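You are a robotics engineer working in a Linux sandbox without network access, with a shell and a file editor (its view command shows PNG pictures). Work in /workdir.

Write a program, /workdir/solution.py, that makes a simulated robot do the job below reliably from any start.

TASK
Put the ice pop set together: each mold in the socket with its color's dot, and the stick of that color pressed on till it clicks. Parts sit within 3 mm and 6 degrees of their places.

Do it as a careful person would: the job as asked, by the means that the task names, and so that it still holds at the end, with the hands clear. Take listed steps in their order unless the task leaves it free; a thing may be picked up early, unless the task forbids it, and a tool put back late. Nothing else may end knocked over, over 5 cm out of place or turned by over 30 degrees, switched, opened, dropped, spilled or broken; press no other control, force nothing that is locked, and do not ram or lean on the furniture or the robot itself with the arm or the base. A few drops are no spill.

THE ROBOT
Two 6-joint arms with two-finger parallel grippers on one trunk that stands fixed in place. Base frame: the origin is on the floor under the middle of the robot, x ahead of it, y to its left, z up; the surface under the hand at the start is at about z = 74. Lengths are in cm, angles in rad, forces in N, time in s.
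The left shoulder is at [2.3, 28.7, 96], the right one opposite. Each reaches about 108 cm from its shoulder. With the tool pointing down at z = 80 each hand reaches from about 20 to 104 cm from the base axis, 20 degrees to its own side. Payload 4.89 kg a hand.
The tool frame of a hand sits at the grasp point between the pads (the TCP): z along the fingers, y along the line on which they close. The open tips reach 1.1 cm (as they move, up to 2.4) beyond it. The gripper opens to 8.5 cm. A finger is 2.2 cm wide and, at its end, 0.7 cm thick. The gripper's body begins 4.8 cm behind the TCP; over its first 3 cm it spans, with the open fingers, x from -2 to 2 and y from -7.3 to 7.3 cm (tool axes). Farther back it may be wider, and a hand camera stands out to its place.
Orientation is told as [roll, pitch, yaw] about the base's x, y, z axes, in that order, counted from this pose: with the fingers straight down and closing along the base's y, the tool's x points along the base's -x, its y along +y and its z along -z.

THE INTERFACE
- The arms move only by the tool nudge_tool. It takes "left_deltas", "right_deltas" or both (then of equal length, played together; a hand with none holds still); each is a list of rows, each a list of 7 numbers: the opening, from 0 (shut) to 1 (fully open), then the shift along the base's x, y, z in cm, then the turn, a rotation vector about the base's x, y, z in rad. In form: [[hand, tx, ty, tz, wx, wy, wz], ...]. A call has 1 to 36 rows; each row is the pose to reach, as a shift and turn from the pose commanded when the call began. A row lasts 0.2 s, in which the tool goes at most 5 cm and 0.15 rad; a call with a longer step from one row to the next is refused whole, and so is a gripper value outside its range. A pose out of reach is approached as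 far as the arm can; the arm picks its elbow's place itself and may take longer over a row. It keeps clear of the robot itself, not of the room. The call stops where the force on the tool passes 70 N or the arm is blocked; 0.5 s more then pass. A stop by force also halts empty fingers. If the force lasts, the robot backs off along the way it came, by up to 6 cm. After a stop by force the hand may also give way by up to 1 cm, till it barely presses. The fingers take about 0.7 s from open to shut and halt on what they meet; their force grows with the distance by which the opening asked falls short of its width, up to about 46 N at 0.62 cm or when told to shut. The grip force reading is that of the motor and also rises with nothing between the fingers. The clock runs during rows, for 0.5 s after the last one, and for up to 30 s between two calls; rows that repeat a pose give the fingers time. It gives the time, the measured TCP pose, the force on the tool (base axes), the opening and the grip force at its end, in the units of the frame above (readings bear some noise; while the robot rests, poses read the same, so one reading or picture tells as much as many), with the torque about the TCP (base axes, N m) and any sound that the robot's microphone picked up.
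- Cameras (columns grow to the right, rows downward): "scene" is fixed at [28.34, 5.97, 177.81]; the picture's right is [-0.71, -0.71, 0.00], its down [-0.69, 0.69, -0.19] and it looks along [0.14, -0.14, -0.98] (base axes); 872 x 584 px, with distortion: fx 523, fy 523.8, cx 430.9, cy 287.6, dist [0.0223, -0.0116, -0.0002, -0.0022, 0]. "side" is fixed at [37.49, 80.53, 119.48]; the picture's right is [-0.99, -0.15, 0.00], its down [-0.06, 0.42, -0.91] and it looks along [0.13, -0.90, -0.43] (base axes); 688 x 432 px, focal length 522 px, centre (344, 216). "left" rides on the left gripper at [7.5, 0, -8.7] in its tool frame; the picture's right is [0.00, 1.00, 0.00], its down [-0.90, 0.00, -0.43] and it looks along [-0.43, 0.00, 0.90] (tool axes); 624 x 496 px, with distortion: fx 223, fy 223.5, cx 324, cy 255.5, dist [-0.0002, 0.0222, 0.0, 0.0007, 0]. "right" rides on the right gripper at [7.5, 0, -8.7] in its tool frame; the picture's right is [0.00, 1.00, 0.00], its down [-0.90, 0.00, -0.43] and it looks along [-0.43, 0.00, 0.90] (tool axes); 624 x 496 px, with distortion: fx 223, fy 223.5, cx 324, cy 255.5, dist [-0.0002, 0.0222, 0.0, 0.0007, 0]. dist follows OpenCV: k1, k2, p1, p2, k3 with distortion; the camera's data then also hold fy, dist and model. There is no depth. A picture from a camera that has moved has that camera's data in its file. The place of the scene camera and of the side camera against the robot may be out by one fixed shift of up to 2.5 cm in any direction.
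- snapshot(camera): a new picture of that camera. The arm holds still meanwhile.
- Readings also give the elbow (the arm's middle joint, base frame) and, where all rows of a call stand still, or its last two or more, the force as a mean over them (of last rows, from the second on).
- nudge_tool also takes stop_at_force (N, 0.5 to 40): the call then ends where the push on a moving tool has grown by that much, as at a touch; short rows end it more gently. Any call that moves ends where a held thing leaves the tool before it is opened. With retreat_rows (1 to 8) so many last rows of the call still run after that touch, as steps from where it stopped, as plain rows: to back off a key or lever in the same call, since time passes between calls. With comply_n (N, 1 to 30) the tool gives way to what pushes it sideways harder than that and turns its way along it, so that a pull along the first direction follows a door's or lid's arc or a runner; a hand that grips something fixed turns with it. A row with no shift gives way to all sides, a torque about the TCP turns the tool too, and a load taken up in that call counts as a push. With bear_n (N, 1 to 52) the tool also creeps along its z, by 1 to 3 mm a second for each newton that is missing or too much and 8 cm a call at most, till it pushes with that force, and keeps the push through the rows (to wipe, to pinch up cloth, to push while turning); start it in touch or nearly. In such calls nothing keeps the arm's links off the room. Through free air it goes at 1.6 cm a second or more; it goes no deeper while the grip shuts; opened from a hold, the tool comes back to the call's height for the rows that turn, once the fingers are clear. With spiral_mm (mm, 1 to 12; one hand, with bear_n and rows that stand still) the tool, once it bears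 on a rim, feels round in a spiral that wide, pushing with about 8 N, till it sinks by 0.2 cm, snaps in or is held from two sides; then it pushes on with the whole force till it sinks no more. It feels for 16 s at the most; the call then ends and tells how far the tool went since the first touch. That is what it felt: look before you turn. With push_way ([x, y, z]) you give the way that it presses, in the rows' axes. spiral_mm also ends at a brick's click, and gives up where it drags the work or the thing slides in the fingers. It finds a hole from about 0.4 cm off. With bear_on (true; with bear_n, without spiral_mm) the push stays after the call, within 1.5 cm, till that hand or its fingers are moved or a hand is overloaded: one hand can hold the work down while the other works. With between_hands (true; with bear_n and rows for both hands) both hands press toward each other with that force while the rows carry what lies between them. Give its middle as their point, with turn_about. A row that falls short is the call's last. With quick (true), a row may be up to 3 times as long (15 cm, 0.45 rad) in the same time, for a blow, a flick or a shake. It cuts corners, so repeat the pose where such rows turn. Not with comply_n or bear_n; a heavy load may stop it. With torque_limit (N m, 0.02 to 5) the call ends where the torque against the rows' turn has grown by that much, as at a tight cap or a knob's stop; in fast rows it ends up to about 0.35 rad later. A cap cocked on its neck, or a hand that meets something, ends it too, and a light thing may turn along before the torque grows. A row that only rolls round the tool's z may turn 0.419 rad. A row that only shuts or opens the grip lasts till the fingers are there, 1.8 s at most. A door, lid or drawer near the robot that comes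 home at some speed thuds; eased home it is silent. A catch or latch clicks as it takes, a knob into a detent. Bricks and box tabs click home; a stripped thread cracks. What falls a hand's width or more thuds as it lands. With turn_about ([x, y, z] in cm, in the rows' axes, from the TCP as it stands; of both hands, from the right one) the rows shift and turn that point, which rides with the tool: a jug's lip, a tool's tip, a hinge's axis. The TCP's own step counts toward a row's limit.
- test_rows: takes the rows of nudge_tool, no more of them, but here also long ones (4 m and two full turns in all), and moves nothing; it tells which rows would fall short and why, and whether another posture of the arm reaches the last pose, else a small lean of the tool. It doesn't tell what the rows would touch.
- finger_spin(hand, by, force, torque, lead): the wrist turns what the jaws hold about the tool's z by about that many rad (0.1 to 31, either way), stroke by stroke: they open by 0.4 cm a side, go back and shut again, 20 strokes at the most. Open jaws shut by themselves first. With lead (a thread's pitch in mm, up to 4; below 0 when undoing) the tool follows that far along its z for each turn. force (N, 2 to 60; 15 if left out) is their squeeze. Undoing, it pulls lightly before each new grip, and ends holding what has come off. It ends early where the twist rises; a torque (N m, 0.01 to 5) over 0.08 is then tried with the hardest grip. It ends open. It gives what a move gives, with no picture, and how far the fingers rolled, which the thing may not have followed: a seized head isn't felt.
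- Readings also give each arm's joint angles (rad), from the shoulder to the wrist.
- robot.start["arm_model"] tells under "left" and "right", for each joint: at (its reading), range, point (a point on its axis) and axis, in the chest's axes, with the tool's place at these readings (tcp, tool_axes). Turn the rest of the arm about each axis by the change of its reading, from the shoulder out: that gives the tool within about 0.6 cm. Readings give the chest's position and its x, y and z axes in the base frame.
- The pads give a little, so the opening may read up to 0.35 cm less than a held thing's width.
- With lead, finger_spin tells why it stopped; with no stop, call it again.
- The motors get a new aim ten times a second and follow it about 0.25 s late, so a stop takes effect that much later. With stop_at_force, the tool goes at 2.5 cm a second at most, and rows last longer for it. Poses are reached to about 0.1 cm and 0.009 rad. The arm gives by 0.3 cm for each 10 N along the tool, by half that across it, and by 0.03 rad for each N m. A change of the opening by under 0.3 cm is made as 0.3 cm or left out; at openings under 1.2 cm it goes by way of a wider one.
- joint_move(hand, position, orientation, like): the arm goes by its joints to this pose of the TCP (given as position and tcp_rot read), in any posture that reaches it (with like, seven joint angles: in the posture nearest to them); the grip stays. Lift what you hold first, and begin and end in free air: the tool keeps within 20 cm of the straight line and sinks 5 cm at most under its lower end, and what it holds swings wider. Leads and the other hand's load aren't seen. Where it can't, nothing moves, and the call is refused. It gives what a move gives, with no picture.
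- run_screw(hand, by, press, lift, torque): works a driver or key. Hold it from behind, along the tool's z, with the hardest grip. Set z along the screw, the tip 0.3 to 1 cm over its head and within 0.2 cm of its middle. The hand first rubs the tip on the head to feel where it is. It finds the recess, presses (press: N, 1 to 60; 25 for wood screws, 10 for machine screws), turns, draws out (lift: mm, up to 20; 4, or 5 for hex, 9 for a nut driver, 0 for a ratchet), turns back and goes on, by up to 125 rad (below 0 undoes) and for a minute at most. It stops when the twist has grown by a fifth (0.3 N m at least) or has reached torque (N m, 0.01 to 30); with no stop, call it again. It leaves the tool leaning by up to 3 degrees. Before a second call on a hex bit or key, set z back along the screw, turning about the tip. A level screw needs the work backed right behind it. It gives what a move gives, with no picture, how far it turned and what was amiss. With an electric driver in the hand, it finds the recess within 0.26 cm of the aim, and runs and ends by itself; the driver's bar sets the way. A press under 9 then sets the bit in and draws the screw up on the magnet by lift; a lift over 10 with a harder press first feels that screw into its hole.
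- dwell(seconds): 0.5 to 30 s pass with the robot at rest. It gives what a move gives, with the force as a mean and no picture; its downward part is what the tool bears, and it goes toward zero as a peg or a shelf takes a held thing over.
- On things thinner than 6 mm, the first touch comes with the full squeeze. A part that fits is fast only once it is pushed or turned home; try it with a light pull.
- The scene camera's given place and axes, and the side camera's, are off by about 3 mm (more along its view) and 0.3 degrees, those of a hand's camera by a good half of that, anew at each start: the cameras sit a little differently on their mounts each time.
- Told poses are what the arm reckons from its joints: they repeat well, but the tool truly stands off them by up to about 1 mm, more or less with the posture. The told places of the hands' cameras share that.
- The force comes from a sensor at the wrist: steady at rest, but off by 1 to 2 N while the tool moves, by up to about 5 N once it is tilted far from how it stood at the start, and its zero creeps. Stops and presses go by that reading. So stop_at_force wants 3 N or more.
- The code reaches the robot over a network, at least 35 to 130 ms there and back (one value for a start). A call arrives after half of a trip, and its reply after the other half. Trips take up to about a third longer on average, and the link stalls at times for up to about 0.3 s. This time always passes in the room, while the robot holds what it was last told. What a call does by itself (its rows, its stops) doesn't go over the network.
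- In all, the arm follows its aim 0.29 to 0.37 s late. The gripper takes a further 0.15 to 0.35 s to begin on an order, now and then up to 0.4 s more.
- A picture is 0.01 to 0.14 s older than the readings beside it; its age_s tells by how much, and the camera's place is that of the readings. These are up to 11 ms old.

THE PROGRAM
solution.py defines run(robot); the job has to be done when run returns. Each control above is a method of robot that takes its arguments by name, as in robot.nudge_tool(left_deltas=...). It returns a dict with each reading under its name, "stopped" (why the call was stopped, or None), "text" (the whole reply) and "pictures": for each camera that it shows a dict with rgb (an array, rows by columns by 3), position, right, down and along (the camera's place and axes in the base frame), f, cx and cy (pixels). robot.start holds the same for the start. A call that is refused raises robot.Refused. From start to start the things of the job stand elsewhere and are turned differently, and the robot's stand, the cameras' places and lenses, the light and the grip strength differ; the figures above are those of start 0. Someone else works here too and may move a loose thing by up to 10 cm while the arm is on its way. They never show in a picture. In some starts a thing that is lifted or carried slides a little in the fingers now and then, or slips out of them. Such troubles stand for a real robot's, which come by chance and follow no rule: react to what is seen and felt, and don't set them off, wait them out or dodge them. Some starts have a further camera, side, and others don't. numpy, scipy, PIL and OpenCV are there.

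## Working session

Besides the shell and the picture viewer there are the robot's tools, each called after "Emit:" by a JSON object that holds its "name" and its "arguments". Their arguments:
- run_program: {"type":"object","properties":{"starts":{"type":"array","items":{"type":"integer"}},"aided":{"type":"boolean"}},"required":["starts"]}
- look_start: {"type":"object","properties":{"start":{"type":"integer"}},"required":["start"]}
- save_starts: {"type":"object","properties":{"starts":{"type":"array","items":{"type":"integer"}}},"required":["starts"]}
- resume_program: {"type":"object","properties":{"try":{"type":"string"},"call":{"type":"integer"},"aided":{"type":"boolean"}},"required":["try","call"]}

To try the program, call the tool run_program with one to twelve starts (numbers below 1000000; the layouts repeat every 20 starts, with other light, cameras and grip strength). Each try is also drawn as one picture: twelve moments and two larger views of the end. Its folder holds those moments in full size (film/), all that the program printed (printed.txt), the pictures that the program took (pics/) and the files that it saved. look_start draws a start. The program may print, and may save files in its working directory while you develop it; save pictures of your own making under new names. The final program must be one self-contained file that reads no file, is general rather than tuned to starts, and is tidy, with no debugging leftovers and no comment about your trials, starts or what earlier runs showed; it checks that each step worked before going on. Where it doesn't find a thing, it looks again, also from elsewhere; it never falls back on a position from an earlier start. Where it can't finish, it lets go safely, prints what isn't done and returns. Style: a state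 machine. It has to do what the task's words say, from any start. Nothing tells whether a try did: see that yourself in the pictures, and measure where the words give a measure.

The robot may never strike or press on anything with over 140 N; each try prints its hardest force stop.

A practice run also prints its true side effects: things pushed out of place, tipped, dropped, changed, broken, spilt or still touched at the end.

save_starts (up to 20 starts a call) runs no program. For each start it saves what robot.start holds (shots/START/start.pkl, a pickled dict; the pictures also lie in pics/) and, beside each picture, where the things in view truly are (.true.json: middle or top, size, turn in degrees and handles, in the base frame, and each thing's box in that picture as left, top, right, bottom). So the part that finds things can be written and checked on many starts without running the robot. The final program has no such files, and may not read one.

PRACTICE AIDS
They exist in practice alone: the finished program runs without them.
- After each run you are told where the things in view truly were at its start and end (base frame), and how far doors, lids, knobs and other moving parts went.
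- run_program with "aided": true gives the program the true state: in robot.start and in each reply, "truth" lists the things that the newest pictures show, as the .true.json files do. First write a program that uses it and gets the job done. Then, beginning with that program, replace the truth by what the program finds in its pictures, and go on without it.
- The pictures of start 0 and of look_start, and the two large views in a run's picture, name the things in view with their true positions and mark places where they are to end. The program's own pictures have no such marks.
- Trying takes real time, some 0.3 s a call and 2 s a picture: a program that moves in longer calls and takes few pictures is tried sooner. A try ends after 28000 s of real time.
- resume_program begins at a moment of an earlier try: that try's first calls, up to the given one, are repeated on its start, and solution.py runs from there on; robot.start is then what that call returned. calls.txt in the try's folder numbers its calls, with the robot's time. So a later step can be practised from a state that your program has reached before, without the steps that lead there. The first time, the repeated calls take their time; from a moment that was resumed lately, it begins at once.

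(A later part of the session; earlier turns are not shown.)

```bash
cd /workdir && ls && cat mk.sh && wc -l src/*.py dbg.py && cat src/a_geometry.py src/b_robot.py
```

```text
core.py
dbg.py
explib.py
fit0.py
fit1.py
fit2.py
hs.py
mk.sh
only_survey.py
pics
runs
shots
solution.py
src
start0
t1.py
v
#!/bin/bash
# mk.sh [extra dev files...]
cd /workdir; cat src/[a-f]_*.py > core.py; cat core.py "$@" > solution.py
  195 src/a_geometry.py
  215 src/b_robot.py
  371 src/c_vision.py
  219 src/d_world.py
  286 src/e_plan.py
  449 src/f_job.py
   57 dbg.py
 1792 total
"""Puts the ice pop set together with two arms and their hand cameras.

Every mold is taken by its rim and stood in the socket beside its dot. A lying stick is taken by
its blade, handed to the other hand, which holds its handle from above, and pressed on its mold
until it clicks. Lengths are in cm, angles in rad; a pose is a 4 x 4 matrix in the base frame.
"""
import enum
import itertools
from dataclasses import dataclass

import cv2
import numpy as np
from scipy.ndimage import map_coordinates
from scipy.optimize import least_squares
from scipy.spatial import ConvexHull
from scipy.spatial.transform import Rotation

TABLE = 74.0
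COLOURS = ("red", "green", "yellow", "blue")

PLATE_HALF = (12.8, 4.2)
PLATE_TOP = 0.8
SOCKET_PITCH = 6.24
SOCKET_Y = 0.8
SOCKET_TOP = 3.6
SOCKET_INNER = 1.73
SOCKET_OUTER = 2.15
DOT_Y = -2.92
DOT_RADIUS = 0.93
MOLD_HEIGHT = 8.5
BLADE_LENGTH = 6.0
LEAFLET_HALF = 21.0
LEAFLET_TOP = (15.0, 26.5)

X, Y, Z = np.eye(3)
FINGERS_DOWN = np.diag([-1.0, 1.0, -1.0])


class Trouble(Exception):
    """A step did not work out as it should."""


# ---------------------------------------------------------------------------------- geometry

def unit(vector):
    return vector / np.linalg.norm(vector)


def turn(vector):
    return cv2.Rodrigues(np.asarray(vector, float))[0]


def turn_vector(axes):
    return Rotation.from_matrix(axes).as_rotvec()


def angle_between(a, b):
    return np.arccos(np.clip(unit(a) @ unit(b), -1, 1))


def pose_of(position, axes=np.eye(3)):
    pose = np.eye(4)
    pose[:3, :3], pose[:3, 3] = axes, position
    return pose


def axes_of(z, y):
    """The frame with this z axis and a y axis as near to y as can be."""
    z = unit(z)
    y = unit(y - z * (y @ z))
    return np.column_stack([np.cross(y, z), y, z])


def on_table(x, y, yaw):
    return pose_of([x, y, TABLE], turn(yaw * Z))


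def placed(pose, points):
    return np.asarray(points) @ pose[:3, :3].T + pose[:3, 3]


def shifted(pose, shift):
    return pose_of(pose[:3, 3] + shift, pose[:3, :3])


def backed(pose, distance):
    return shifted(pose, -distance * pose[:3, 2])


def at_height(pose, height):
    return shifted(pose, (height - pose[2, 3]) * Z)


def nudged(pose, step):
    """The pose shifted by step[:3] and turned about its own origin by step[3:]."""
    return pose_of(pose[:3, 3] + step[:3], turn(step[3:6]) @ pose[:3, :3])


def step_between(start, end):
    return np.r_[end[:3, 3] - start[:3, 3], turn_vector(end[:3, :3] @ start[:3, :3].T)]


def distance_between(a, b):
    return np.linalg.norm(a[:3, 3] - b[:3, 3])


def circle(radius, z, centre=(0.0, 0.0), count=40):
    a = np.linspace(0, 2 * np.pi, count, endpoint=False)
    return np.c_[centre[0] + radius * np.cos(a), centre[1] + radius * np.sin(a), np.full(count, z)]


def cone(low_radius, low, high_radius, high, centre=(0.0, 0.0)):
    return np.r_[circle(low_radius, low, centre), circle(high_radius, high, centre)]


def corners(low, high):
    return np.array(list(itertools.product(*zip(low, high))), float)


def bar(width, thickness, low, high, bevel):
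    """The vertices of a box along z with bevelled edges."""
    a = np.array([-width / 2, -thickness / 2, low])
    b = np.array([width / 2, thickness / 2, high])
    return np.vstack([corners(a + bevel * (1 - axis), b - bevel * (1 - axis)) for axis in (X, Y, Z)])


def surface_points(pieces, spacing):
    points = []
    for piece in pieces:
        for a, b, c in piece[ConvexHull(piece).simplices]:
            count = int(max(np.linalg.norm([b - a, c - a, c - b], axis=1)) / spacing * 1.5) + 2
            u, v = np.meshgrid(*[np.linspace(0, 1, count)] * 2)
            inside = u + v <= 1.0001
            points.append(a + np.outer(u[inside], b - a) + np.outer(v[inside], c - a))
    points = np.vstack(points)
    return points[np.unique(np.round(points / spacing), axis=0, return_index=True)[1]]


# ------------------------------------------------------------------------------------ things

class Shape:
    """A union of convex pieces, with the attitudes in which it is likely to be found."""

    def __init__(self, pieces, spacing, attitudes=(), round_about_z=False):
        self.pieces = pieces
        self.vertices = np.vstack(pieces)
        self.middle = (self.vertices.min(axis=0) + self.vertices.max(axis=0)) / 2
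        self.surface = surface_points(pieces, spacing)
        self.round_about_z = round_about_z
        self.attitudes = [turn(yaw * Z) @ turn(np.radians(tilt) * Y) @ turn(np.radians(roll) * Z)
                          for tilt, roll, yaws in attitudes
                          for yaw in np.linspace(0, 2 * np.pi, yaws, endpoint=False)]

    def at(self, pose):
        return [placed(pose, piece) for piece in self.pieces]

    def lowest(self, pose):
        return (self.vertices @ pose[2, :3]).min() + pose[2, 3]

    def resting(self, x, y, axes):
        """The pose with these axes that touches the table, its middle above (x, y)."""
        pose = pose_of(np.array([x, y, 0.0]) - axes @ self.middle, axes)
        return shifted(pose, (TABLE - self.lowest(pose)) * Z)


def slot_x(slot):
    return (slot - 1.5) * SOCKET_PITCH


# A mold's origin is the middle of its foot. A stick's is the underside of its disc, with z toward
# the handle and y across the flat faces; a pop is a stick with its mold on. The leaflet's origin
# is the middle of its lower front edge.
MOLD = Shape([cone(1.56, 0, 1.61, 2.9), cone(1.61, 2.9, 2.05, MOLD_HEIGHT)], 0.5,
             [(0, 0, 1), (180, 0, 1), (87, 0, 24), (55, 0, 12)], round_about_z=True)
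STICK = Shape([bar(2.1, 1.17, 0, 4.58, 0.25), cone(2.34, 0, 2.34, 0.35), cone(1.57, -0.6, 1.57, 0),
               bar(1.06, 0.36, -BLADE_LENGTH, 0, 0.04)], 0.35,
              [(106, 0, 24), (112, 90, 24), (73, 0, 24), (70, 90, 24), (0, 0, 10), (35, 0, 12),
               (145, 0, 12)])
POP = Shape([piece - MOLD_HEIGHT * Z for piece in MOLD.pieces] + STICK.pieces[:2], 0.5)
BLOCK = Shape([corners((-11.5, -2.6, 0), (11.5, 2.6, 6))], 0.5, [(0, 0, 30)])
STAND = Shape([corners((-PLATE_HALF[0], -PLATE_HALF[1], 0), (*PLATE_HALF, PLATE_TOP))]
              + [cone(SOCKET_OUTER, PLATE_TOP, SOCKET_OUTER, SOCKET_TOP, (slot_x(slot), SOCKET_Y))
                 for slot in range(4)], 0.6)
LEAFLET = Shape([np.array([[x, y, z] for x, z in ((0, 0), LEAFLET_TOP, (LEAFLET_TOP[0], 0))
                           for y in (-LEAFLET_HALF, LEAFLET_HALF)], float)], 1.2)


@dataclass(eq=False)
class Thing:
    name: str
    shape: Shape
    colour: str = None
    pose: np.ndarray = None
    fitted: bool = False
    tries: int = 0


# ------------------------------------------------------------------------------------- robot

FULL_OPENING = 8.5
LINK_RADIUS = 6.5


def tip_reach(width):
    """How far the finger tips stand beyond the TCP at this opening."""
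    return min(2.45, np.sqrt(5.7 ** 2 - (width / 2 - 0.5) ** 2) - 3.2)


def gripper_boxes(width, shut_to=None):
    """The hand as boxes (low corner, high corner) in the tool frame, for its side y > 0.

    With shut_to they cover all that the fingers sweep on their way to that opening.
    """
    half, tip = width / 2, tip_reach(width)
    inner, end = (half, tip) if shut_to is None else (-1.0, tip_reach(shut_to))
    return np.array([[(-1.1, inner, tip - 1.6), (1.1, half + 0.85, end)],
                     [(-1.1, inner, tip - 3.6), (1.1, half + 1.3, end - 1.6)],
                     [(-1.5, inner, tip - 4.6), (1.5, half + 2.2, end - 3.6)],
                     [(-2.0, inner, tip - 6.0), (2.0, half + 3.1, end - 4.6)],
                     [(-2.0, inner, tip - 7.3), (2.0, half * 0.6 + 4.8, end - 6.0)],
                     [(-2.0, -1.0, -10.0), (2.0, 7.2, -4.8)],
                     [(-3.9, -1.0, -19.0), (3.9, 4.3, -6.5)],
                     [(3.0, -1.0, -13.0), (10.5, 2.2, -7.3)]])


def box_pieces(boxes):
    return [corners(low, high) * (1, side, 1) for low, high in boxes for side in (1, -1)]


def box_distance(boxes, tool, points):
    """The least signed distance from the points to the boxes, which are mirrored in y."""
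    local = (points - tool[:3, 3]) @ tool[:3, :3]
    local = local[np.linalg.norm(local + 6 * Z, axis=1) < 20]
    if not len(local):
        return np.inf
    local[:, 1] = np.abs(local[:, 1])
    gap = np.maximum(boxes[:, None, 0] - local, local - boxes[:, None, 1])
    return (np.linalg.norm(np.maximum(gap, 0), axis=2) + np.minimum(gap.max(axis=2), 0)).min()


class Arm:
    """Closed-form kinematics of one arm with its elbow up.

    A posture is (heading, shoulder, elbow, wrist pitch, wrist swing, wrist roll).
    """

    def __init__(self, model, chest):
        point, axis = np.array(model["point"]) + chest, np.array(model["axis"])
        upper = point[3] - point[1]
        self.base = np.r_[point[0, :2], point[1, 2]]
        self.upper = np.linalg.norm(upper - axis[1] * (upper @ axis[1]))
        self.fore = np.linalg.norm(point[4] - point[3])
        self.offset = -((point[5] - point[0]) @ axis[1])
        self.wrist = abs((point[6] - point[5]) @ axis[5])
        self.tool = abs((np.array(model["tcp"]) + chest - point[5]) @ axis[6])
        self.range = np.array(model["range"])[[1, 3, 4, 6]]

    def posture(self, pose):
        """The posture that reaches the pose, or None."""
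        centre = pose[:3, 3] - self.tool * pose[:3, 2] - self.base
        radius = np.hypot(*centre[:2])
        if radius < abs(self.offset) + 6:
            return None
        heading = np.arctan2(centre[1], centre[0]) + np.arcsin(self.offset / radius)
        m = turn(-heading * Z) @ pose[:3, :3] @ FINGERS_DOWN
        pitch, swing, roll = np.arctan2(m[0, 2], m[2, 2]), -np.arcsin(m[1, 2]), np.arctan2(m[1, 0], m[1, 1])
        ahead = np.sqrt(radius ** 2 - self.offset ** 2) - self.wrist * np.cos(pitch)
        above = centre[2] + self.wrist * np.sin(pitch)
        bend = (ahead ** 2 + above ** 2 - self.upper ** 2 - self.fore ** 2) / (2 * self.upper * self.fore)
        if abs(bend) >= 1:
            return None
        elbow = np.arccos(bend)
        shoulder = np.arctan2(ahead, above) - np.arctan2(self.fore * np.sin(elbow), self.upper + self.fore * bend)
        return np.array([heading, shoulder, elbow, pitch, swing, roll])

    def margin(self, pose):
        """How far the arm at this pose is from its joint limits and singular postures."""
        posture = self.posture(pose)
        if posture is None:
            return -1.0
        _, shoulder, elbow, pitch, swing, roll = posture
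        joints = np.array([shoulder, elbow, shoulder + elbow - pitch, roll])
        return min((joints - self.range[:, 0]).min(), (self.range[:, 1] - joints).min(), 1.35 - abs(swing))

    @staticmethod
    def tool_axes(posture):
        heading, _, _, pitch, swing, roll = posture
        return turn(heading * Z) @ turn(pitch * Y) @ turn(swing * X) @ turn(roll * Z) @ FINGERS_DOWN

    def links(self, pose):
        """Centres of balls of LINK_RADIUS that cover the forearm and the wrist."""
        centre = pose[:3, 3] - self.tool * pose[:3, 2]
        posture = self.posture(pose)
        if posture is None:
            return centre[None]
        heading, shoulder, _, pitch, _, _ = posture
        frame = turn(heading * Z)
        elbow = self.base + frame @ (self.upper * turn(shoulder * Y) @ Z)
        inner = centre - self.wrist * frame @ turn(pitch * Y) @ X
        outer = inner + self.offset * frame @ Y
        return np.vstack([np.linspace(elbow, outer, 8), np.linspace(outer, inner, 3)[1:],
                          np.linspace(inner, centre, 3)[1:], centre + 5 * pose[:3, 2]])


class Hand:
    """One arm with its gripper: its newest readings and its motions."""

    def __init__(self, robot, name, hands):
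        self.robot, self.name, self.hands = robot, name, hands
        self.side = 1 if name == "left" else -1
        self.arm = Arm(robot.start["arm_model"][name], np.array(robot.start["chest position"]))
        self.read(robot.start)
        self.aim = self.pose
        self.opening = FULL_OPENING
        self.mount = np.eye(4)
        self.part = None
        self.part_in_tool = None
        self.clicked = False

    @property
    def other(self):
        return next(hand for hand in self.hands if hand is not self)

    @property
    def grips(self):
        return self.width > self.opening + 0.12 and self.squeeze > 4

    def read(self, reply):
        axes = Rotation.from_euler("xyz", reply[self.name + "_tcp_rot"]).as_matrix() @ FINGERS_DOWN
        self.pose = pose_of(reply[self.name + "_position"], axes)
        self.force = np.array(reply[self.name + "_force"])
        self.width = reply[self.name + "_grip_width"]
        self.squeeze = reply[self.name + "_gripper_force"]

    def hold(self, part, part_in_tool):
        self.part, self.part_in_tool = part, part_in_tool

    def part_pose(self):
        return self.pose @ self.part_in_tool

    def tool_for(self, part_pose):
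        """The tool pose that brings the held part to this pose."""
        return part_pose @ np.linalg.inv(self.part_in_tool)

    def send(self, poses, loaded=False, **options):
        """Plays the poses as one call and tells why it was stopped, if it was."""
        rows = [[self.opening / FULL_OPENING, *step_between(self.aim, pose).tolist()] for pose in poses]
        try:
            reply = self.robot.nudge_tool(**{self.name + "_deltas": rows}, **options)
        except self.robot.Refused as refusal:
            raise Trouble(f"the {self.name} hand's move was refused: {refusal}") from None
        for hand in self.hands:
            hand.read(reply)
        heard = str(reply.get("heard", "")).lower()
        self.clicked |= "snap" in heard or "click" in heard
        if reply["stopped"]:
            self.aim = self.pose
        elif loaded:
            self.aim = poses[-1]
        else:
            self.aim = nudged(poses[-1], 0.3 * step_between(poses[-1], self.pose))
        if self.part is not None:
            self.part.pose = self.part_pose()
        return reply["stopped"]

    def follow(self, poses):
        """Moves through free air; raises Trouble if the hand does not get there or loses its part."""
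        for first in range(0, len(poses), 21):
            stopped = self.send(poses[first:first + 21])
            if self.part is not None and not self.grips:
                raise Trouble(f"the {self.part.name} slipped out of the {self.name} hand")
            if stopped:
                raise Trouble(f"the {self.name} hand was stopped: {stopped}")
        if distance_between(self.pose, poses[-1]) > 1:
            raise Trouble(f"the {self.name} hand fell short of its aim")

    def line(self, target, stride):
        step = step_between(self.aim, target)
        count = int(max(np.linalg.norm(step[:3]) / stride, np.linalg.norm(step[3:]) / 0.13)) + 1
        return [nudged(self.aim, step * k / count) for k in range(1, count + 1)]

    def slide(self, target, stride=3.0):
        self.follow(self.line(target, stride))

    def feel(self, target, force):
        """Moves straight to the target, or until it touches; tells whether it touched."""
        return bool(self.send(self.line(target, 0.5)[:36], stop_at_force=force))

    def swing(self, start, target):
        """Poses along the straight line, turning the way that the joints allow."""
        first, last = self.arm.posture(start), self.arm.posture(target)
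        if first is None or last is None:
            return None
        count = int(distance_between(start, target) / 4.2) + 1
        while True:
            poses = [pose_of(start[:3, 3] + share * (target - start)[:3, 3],
                             self.arm.tool_axes(first + share * (last - first)))
                     for share in np.linspace(0, 1, count + 1)]
            most = max(np.linalg.norm(step_between(a, b)[3:]) for a, b in zip(poses, poses[1:]))
            if most < 0.135:
                return poses[1:]
            count = int(count * most / 0.135) + 1

    def set_opening(self, width):
        self.opening = float(np.clip(width, 0, FULL_OPENING))
        self.send([self.aim])

    def release(self, width):
        self.hold(None, None)
        self.set_opening(width)
```

```bash
cd /workdir && cat src/c_vision.py
```

```text
# ------------------------------------------------------------------------------------ vision

def outline(points):
    return points[cv2.convexHull(points.astype(np.float32), returnPoints=False)[:, 0]]


def paint(mask, polygons, corner=(0, 0)):
    for polygon in polygons:
        cv2.fillConvexPoly(mask, np.round((polygon - corner) * 16).astype(np.int32), 1, shift=4)
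    return mask


def grown(mask, pixels):
    kernel = cv2.getStructuringElement(cv2.MORPH_ELLIPSE, (2 * pixels + 1, 2 * pixels + 1))
    return cv2.dilate(mask.astype(np.uint8), kernel) > 0


def sample(image, pixels, outside):
    """The image's values at the pixels nearest to these."""
    index = np.round(pixels).astype(int)
    x, y = index[..., 0], index[..., 1]
    inside = (x >= 0) & (y >= 0) & (x < image.shape[1]) & (y < image.shape[0])
    return np.where(inside, image[y * inside, x * inside], outside)


def profiles(image, pixels, normals, offsets):
    along = pixels[:, None] + offsets[None, :, None] * normals[:, None]
    return map_coordinates(image, [along[..., 1], along[..., 0]], order=1, mode="nearest")


def outline_distance(pixels, polygons):
    """The signed distance of each pixel from a union of convex polygons."""
    distances = []
    for polygon in polygons:
        side = np.roll(polygon, -1, axis=0) - polygon
        normal = side[:, ::-1] * (1, -1) / (np.linalg.norm(side, axis=1)[:, None] + 1e-9)
        distances.append((pixels @ normal.T - (normal * polygon).sum(axis=1)).max(axis=1))
    return np.min(distances, axis=0)


def softened(residuals, scale):
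    """Residuals whose squares grow only slowly beyond the scale."""
    return np.sign(residuals) * scale * np.sqrt(np.log1p((residuals / scale) ** 2))


class View:
    """A hand camera's picture, freed of distortion and colour cast, with its geometry."""

    def __init__(self, picture, hand):
        self.hand = hand
        self.focus = np.array([picture["f"], picture.get("fy", picture["f"])])
        self.centre = np.array([picture["cx"], picture["cy"]]) - 0.5
        self.told = pose_of(picture["position"], axes_of(np.array(picture["along"]), np.array(picture["down"])))
        self.camera = self.told @ hand.mount

        height, width = picture["rgb"].shape[:2]
        lens = np.array([[self.focus[0], 0, self.centre[0]], [0, self.focus[1], self.centre[1]], [0, 0, 1]])
        distortion = np.array(picture.get("dist", np.zeros(5)), float)
        u, v = cv2.initUndistortRectifyMap(lens, distortion, None, lens, (width, height), cv2.CV_32FC1)
        image = cv2.remap(picture["rgb"], u, v, cv2.INTER_CUBIC).astype(np.float32) / 255
        image = cv2.GaussianBlur(image, (0, 0), 0.6)
        self.blind = (u < 3) | (v < 3) | (u > width - 4) | (v > height - 4)
        self.blind |= self.covered(self.robot_pieces(), 2)

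        _, saturation, value = cv2.split(cv2.cvtColor(image, cv2.COLOR_RGB2HSV))
        grey = (saturation < 0.22) & (value > 0.2) & ~self.blind
        white = np.median(image[grey], axis=0) if grey.any() else np.full(3, 0.5)
        image *= (0.5 / white).astype(np.float32)
        hue, saturation, value = cv2.split(cv2.cvtColor(image, cv2.COLOR_RGB2HSV))
        self.light = image.mean(axis=2)
        self.chroma = saturation * value
        vivid = (saturation > 0.36) & (self.chroma > 0.05)
        warm = vivid & (hue > 20) & (hue < 66)
        golden = warm & (hue + 25 * (saturation - 0.75) > 39.5)
        wood = grown(~grown(~warm | golden, 2), 3) & warm
        self.masks = {"red": vivid & ((hue < 16) | (hue > 340)),
                      "green": vivid & (hue > 95) & (hue < 150),
                      "blue": vivid & (hue > 209) & (hue < 245),
                      "yellow": golden | (warm & ~wood & grown(golden, 3)),
                      "wood": wood & ~golden}
        self.plain = ~vivid & (value > 0.17) & ~self.blind
        self.wall = self.plain & (cv2.blur(image[..., 1] / (self.light + 0.02), (5, 5)) > 1.005)
        self.edge_cache = {}

    def robot_pieces(self):
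        own, other = self.hand, self.hand.other
        pieces = [placed(own.pose, piece) for piece in box_pieces(gripper_boxes(own.width)[:-1])]
        pieces += [placed(other.pose, piece) for piece in box_pieces(gripper_boxes(other.width))]
        ball = LINK_RADIUS * np.r_[np.eye(3), -np.eye(3), corners(-np.ones(3), np.ones(3)) * 0.6]
        for centre in np.r_[own.arm.links(own.pose)[:8], other.arm.links(other.pose)]:
            if self.depth(centre) > LINK_RADIUS:
                pieces.append(centre + ball)
        return pieces

    def depth(self, points):
        return (points - self.camera[:3, 3]) @ self.camera[:3, 2]

    def project(self, points, camera=None):
        camera = self.camera if camera is None else camera
        local = (points - camera[:3, 3]) @ camera[:3, :3]
        return local[..., :2] / np.maximum(local[..., 2:], 0.3) * self.focus + self.centre

    def ground(self, pixel, height):
        """The point at this height that the pixel shows; far away if there is none."""
        ray = self.camera[:3, :3] @ np.r_[(pixel - self.centre) / self.focus, 1]
        return self.camera[:3, 3] + ray * (height - self.camera[2, 3]) / min(ray[2], -1e-3)

    def polygons(self, pieces):
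        return [outline(self.project(piece)) for piece in pieces if self.depth(piece).max() > 1]

    def covered(self, pieces, margin=0):
        mask = paint(np.zeros(self.blind.shape, np.uint8), self.polygons(pieces))
        return grown(mask, margin) if margin else mask > 0

    def blobs(self, mask):
        """The connected regions of a mask, as arrays of pixels."""
        count, labels, stats, _ = cv2.connectedComponentsWithStats(mask.astype(np.uint8))
        for label in range(1, count):
            left, top, width, height, area = stats[label]
            if area >= 8:
                rows, columns = np.nonzero(labels[top:top + height, left:left + width] == label)
                yield np.c_[columns + left, rows + top].astype(float)

    def edges(self, colour):
        """Subpixel points on the outlines of a colour, and the pixels just outside of them."""
        if colour not in self.edge_cache:
            points, beyond = [np.zeros((0, 2))], [np.zeros((0, 2))]
            offsets = np.arange(-2.5, 2.6, 0.25)
            mask = self.masks[colour].astype(np.uint8)
            for contour in cv2.findContours(mask, cv2.RETR_EXTERNAL, cv2.CHAIN_APPROX_NONE)[0]:
                if len(contour) < 14:
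                    continue
                pixels = contour[:, 0].astype(float)
                tangent = np.roll(pixels, -2, axis=0) - np.roll(pixels, 2, axis=0)
                normals = tangent[:, ::-1] * (-1, 1) / (np.linalg.norm(tangent, axis=1)[:, None] + 1e-9)
                fall = -np.gradient(profiles(self.chroma, pixels, normals, offsets), axis=1)
                weight = np.maximum(fall, 0) ** 3 + 1e-15
                edge = pixels + (weight @ offsets / weight.sum(axis=1))[:, None] * normals
                clean = sample(self.plain, pixels + 3 * normals, False)
                points.append(np.where(clean[:, None], edge, pixels))
                beyond.append(pixels + 3 * normals)
            self.edge_cache[colour] = np.vstack(points), np.vstack(beyond)
        return self.edge_cache[colour]

    def match(self, points, inward, image, hidden, reach):
        """Finds the edge near each point at which the image falls, seen from its inward side.

        Gives which points were visible, which were found, the places found and the normals.
        """
        pixels = self.project(points)
        tangent = self.project(points + 0.05 * np.cross(inward[0], inward[1])) - pixels
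        normals = tangent[:, ::-1] * (1, -1) / (np.linalg.norm(tangent, axis=1)[:, None] + 1e-9)
        normals *= -np.sign(((self.project(points + 0.05 * inward[0]) - pixels) * normals).sum(axis=1))[:, None]
        visible = self.depth(points) > 2
        for side in (-2, 2):
            visible &= ~sample(hidden, pixels + side * normals, True)
        offsets = np.arange(-reach - 1, reach + 1.1, 0.5)
        values = profiles(image, pixels, normals, offsets)
        fall = np.maximum(values[:, :-4] - values[:, 4:], 0)
        offsets = offsets[2:-2]
        peak = offsets[(fall * np.exp(-(offsets / reach) ** 2)).argmax(axis=1)]
        weight = fall ** 4 * (np.abs(offsets - peak[:, None]) <= 1.5) + 1e-15
        found = visible & (weight.max(axis=1) > 0.035 ** 4)
        return visible, found, pixels + (weight @ offsets / weight.sum(axis=1))[:, None] * normals, normals


class Evidence:
    """What one view says about one coloured thing, given all else that is known.

    screens may stand in front of it, twins have its colour, and clutter has specks of its colour.
    """

    def __init__(self, view, thing, screens, twins, clutter):
        self.view, self.thing = view, thing
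        self.screens = [(view.depth(piece).min(), piece) for piece in screens]
        self.explained = view.covered(twins, 3) | view.blind
        self.clutter = view.covered(clutter, 2)
        self.own = view.masks[thing.colour] & ~self.explained
        self.bare = view.plain & ~grown(view.masks[thing.colour], 1)
        self.stray = self.own & ~self.clutter
        count, self.labels = cv2.connectedComponents(self.own.astype(np.uint8))
        self.stray_area = np.bincount(self.labels[self.stray], minlength=count)

    def in_front(self, pose):
        """Outlines of what may hide the thing, or None if the thing is not before the camera."""
        depths = self.view.depth(placed(pose, self.thing.shape.vertices))
        if depths.min() < 2:
            return None
        return self.view.polygons([piece for depth, piece in self.screens if depth < depths.max()])

    def edge_points(self, pose, gate):
        """Outline points near the thing at this pose, and which of them surely are its own edge."""
        view, shape = self.view, self.thing.shape
        points, beyond = view.edges(self.thing.colour)
        screens = self.in_front(pose)
        if not len(points) or screens is None:
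            return points[:0], np.zeros(0, bool)
        pixels_per_cm = view.focus[0] / view.depth(placed(pose, shape.middle))
        near = outline_distance(points, view.polygons(shape.at(pose))) < max(2.5, gate * pixels_per_cm)
        near &= ~sample(self.explained, points, True)
        near &= np.arange(len(points)) % (1 + near.sum() // 350) == 0
        hidden = grown(paint(np.zeros(view.blind.shape, np.uint8), screens), 1)
        return points[near], sample(view.plain & ~hidden, beyond[near], False)

    def tally(self, pose):
        """Pixel counts for the thing at this pose: as expected, bare, and of its colour beside it."""
        screens = self.in_front(pose)
        if screens is None:
            return np.zeros(3)
        polygons = self.view.polygons(self.thing.shape.at(pose))
        pixels, size = np.vstack(polygons), self.own.shape[::-1]
        low = np.clip(pixels.min(axis=0) - 3, 0, size).astype(int)
        high = np.clip(pixels.max(axis=0) + 4, 0, size).astype(int)
        if (high <= low).any():
            return np.zeros(3)
        window = np.s_[low[1]:high[1], low[0]:high[0]]
        drawn, hidden = (paint(np.zeros((high - low)[::-1], np.uint8), item, low) > 0 for item in (polygons, screens))
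        shown = drawn & self.own[window]
        touched = np.unique(self.labels[window][shown])
        covered = grown(drawn, 1) & self.stray[window] & np.isin(self.labels[window], touched)
        return np.array([shown.sum(), (drawn & self.bare[window] & ~hidden).sum(),
                         self.stray_area[touched].sum() - covered.sum()], float)

    def blobs(self):
        """The regions of the thing's colour that nothing else accounts for."""
        return [blob for blob in self.view.blobs(self.own) if sample(self.clutter, blob, True).mean() < 0.85]


def misfit(evidence, pose):
    """The share of pixels that speak against the thing being at this pose."""
    shown, bare, beside = sum(item.tally(pose) for item in evidence)
    return (bare + beside) / (shown + bare + beside) if shown > 20 else 1.0


def fit_outline(evidence, pose, prior, gates=(1.2, 0.3)):
    """The pose at which the thing's outline best matches the views; prior(pose) adds residuals."""
    shape = evidence[0].thing.shape
    for gate in gates:
        data = [(item.view, *item.edge_points(pose, gate)) for item in evidence]
        data = [item for item in data if len(item[1]) > 8]
        if not data:
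            break

        def residuals(step, start=pose, data=data, scale=0.5 + 2 * gate):
            moved = nudged(start, step)
            pieces = shape.at(moved)
            rows = [0.5 * step, softened(2 * prior(moved), 6)]
            for view, points, clean in data:
                gap = outline_distance(points, [outline(view.project(piece)) for piece in pieces])
                rows.append(softened(np.where(clean, gap, np.maximum(gap - 0.5, 0)), scale))
            return np.concatenate(rows)

        result = least_squares(residuals, np.zeros(6), x_scale=[1, 1, 1, 0.2, 0.2, 0.2], ftol=1e-3, max_nfev=20)
        pose = nudged(pose, result.x)
    return pose


def resting_prior(shape):
    """Loose things touch the table; a block, and a mold that nearly stands, stand level."""
    def prior(pose):
        lean = pose[:2, 2] * (shape is BLOCK or (shape is MOLD and abs(pose[2, 2]) > 0.95))
        return np.r_[(shape.lowest(pose) - TABLE) / 0.08, lean / 0.01]
    return prior


def nearness_prior(expected, shift, angle):
    return lambda pose: step_between(expected, pose) / np.repeat([shift, angle], 3)


def guesses(view, blob, shape, lift):
    """The few poses, lift above the table, whose outlines are most like the blob."""
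    middle = blob.mean(axis=0)
    size = int(np.abs(blob - middle).max() * 2.6) + 12
    corner = np.round(middle - size / 2)
    seen = np.zeros((size, size), bool)
    seen[tuple((blob - corner).astype(int).T[::-1])] = True
    scored = []
    for axes in shape.attitudes:
        centred = shifted(shape.resting(0, 0, axes), lift * Z)
        height = placed(centred, shape.middle)[2]
        polygons = view.polygons(shape.at(shifted(centred, view.ground(middle, height) - height * Z)))
        moments = cv2.moments(paint(np.zeros((size, size), np.uint8), polygons, corner))
        if moments["m00"]:
            offset = middle - corner - np.array([moments["m10"], moments["m01"]]) / moments["m00"]
            drawn = paint(np.zeros((size, size), np.uint8), polygons, corner - offset) > 0
            scored.append(((drawn & seen).sum() / (drawn | seen).sum(),
                           shifted(centred, view.ground(middle + offset, height) - height * Z)))
    return [pose for likeness, pose in sorted(scored, key=lambda item: -item[0])[:4] if likeness > 0.3]


# Edge features are (points, inward directions, normals of their planes), in the thing's frame.

def line_features(start, end, inward, normal, count):
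    points = np.linspace(start, end, count + 2)[1:-1]
    return np.array([points, np.tile(inward, (count, 1)), np.tile(normal, (count, 1))], float)


def ring_features(radius, z, centre, sense, count):
    points = circle(radius, z, centre, count)
    return np.array([points, sense * circle(1, 0, count=count), np.tile(Z, (count, 1))])


def stand_features(view, pose, hidden):
    """The plate's outline, the socket rims and the dots, each with its image and what hides it."""
    eye = placed(np.linalg.inv(pose), view.camera[:3, 3])
    sides = []
    for out, along, (reach, half) in ((X, Y, PLATE_HALF), (Y, X, PLATE_HALF[::-1])):
        for sign in (1, -1):
            middle = sign * reach * out + (0.1 if sign * eye @ out > reach + 1 else PLATE_TOP) * Z
            sides.append(line_features(middle - half * along, middle + half * along, -sign * out, Z, int(3.5 * half)))
    rims = [ring_features(SOCKET_INNER, SOCKET_TOP, (slot_x(slot), SOCKET_Y), 1, 28) for slot in range(4)]
    dots = [ring_features(DOT_RADIUS, PLATE_TOP, (slot_x(slot), DOT_Y), -1, 20) for slot in range(4)]
    behind_sockets = hidden | view.covered(STAND.at(pose)[1:], 1)
    coloured = grown(~view.plain, 1)
    return [(np.hstack(sides), view.light, behind_sockets | coloured),
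            (np.hstack(rims), view.light, hidden | coloured),
            (np.hstack(dots), view.chroma, behind_sockets)]


def leaflet_outline():
    top = np.array([LEAFLET_TOP[0], 0, LEAFLET_TOP[1]])
    up, half = unit(top), LEAFLET_HALF * Y
    normal = np.cross(Y, up)
    return np.hstack([line_features(-half, half, up, normal, 24),
                      line_features(top - half, top + half, -up, normal, 12),
                      line_features(half, top + half, -Y, normal, 14),
                      line_features(-half, top - half, Y, normal, 14)])


def leaflet_features(view, pose, hidden):
    return [(leaflet_outline(), view.light, hidden)]


def track(features, pose, views, hidden, reaches, calibrate=False):
    """Fits a level thing's edges to the views.

    Gives its pose, how many edge points were met, how many were visible, and, with calibrate,
    the correction of the camera's place on its mount.
    """
    mount = np.eye(4)
    for reach in reaches:
        data, visible_count = [], 0
        for view, mask in zip(views, hidden):
            for (points, *directions), image, covered in features(view, pose, mask):
                directions = np.array(directions) @ pose[:3, :3].T
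                visible, found, pixels, normals = view.match(placed(pose, points), directions, image, covered, reach)
                data.append((view, points[found], pixels[found], normals[found]))
                visible_count += visible.sum()

        def unpack(x, start=pose):
            return nudged(start, np.r_[x[:3], 0, 0, x[3]]), nudged(np.eye(4), x[4:]) if calibrate else np.eye(4)

        def gaps(x, data=data, unpack=unpack):
            moved, change = unpack(x)
            return np.concatenate([((view.project(placed(moved, points), view.camera @ change) - pixels)
                                    * normals).sum(axis=1) for view, points, pixels, normals in data])

        def residuals(x, gaps=gaps, unpack=unpack, scale=0.2 * reach):
            moved, change = unpack(x)
            error = step_between(np.eye(4), mount @ change) / np.repeat([0.2, 0.004], 3)
            return np.r_[softened(gaps(x), scale), x[:4], (moved[2, 3] - TABLE) / 0.04, error]

        x = least_squares(residuals, np.zeros(10 if calibrate else 4), x_scale="jac", ftol=1e-4, max_nfev=15).x
        met = int((np.abs(gaps(x)) < 1.2).sum())
        pose, change = unpack(x)
        mount = mount @ change
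        for view in views:
            view.camera = view.camera @ change
    return pose, met, visible_count, mount
```

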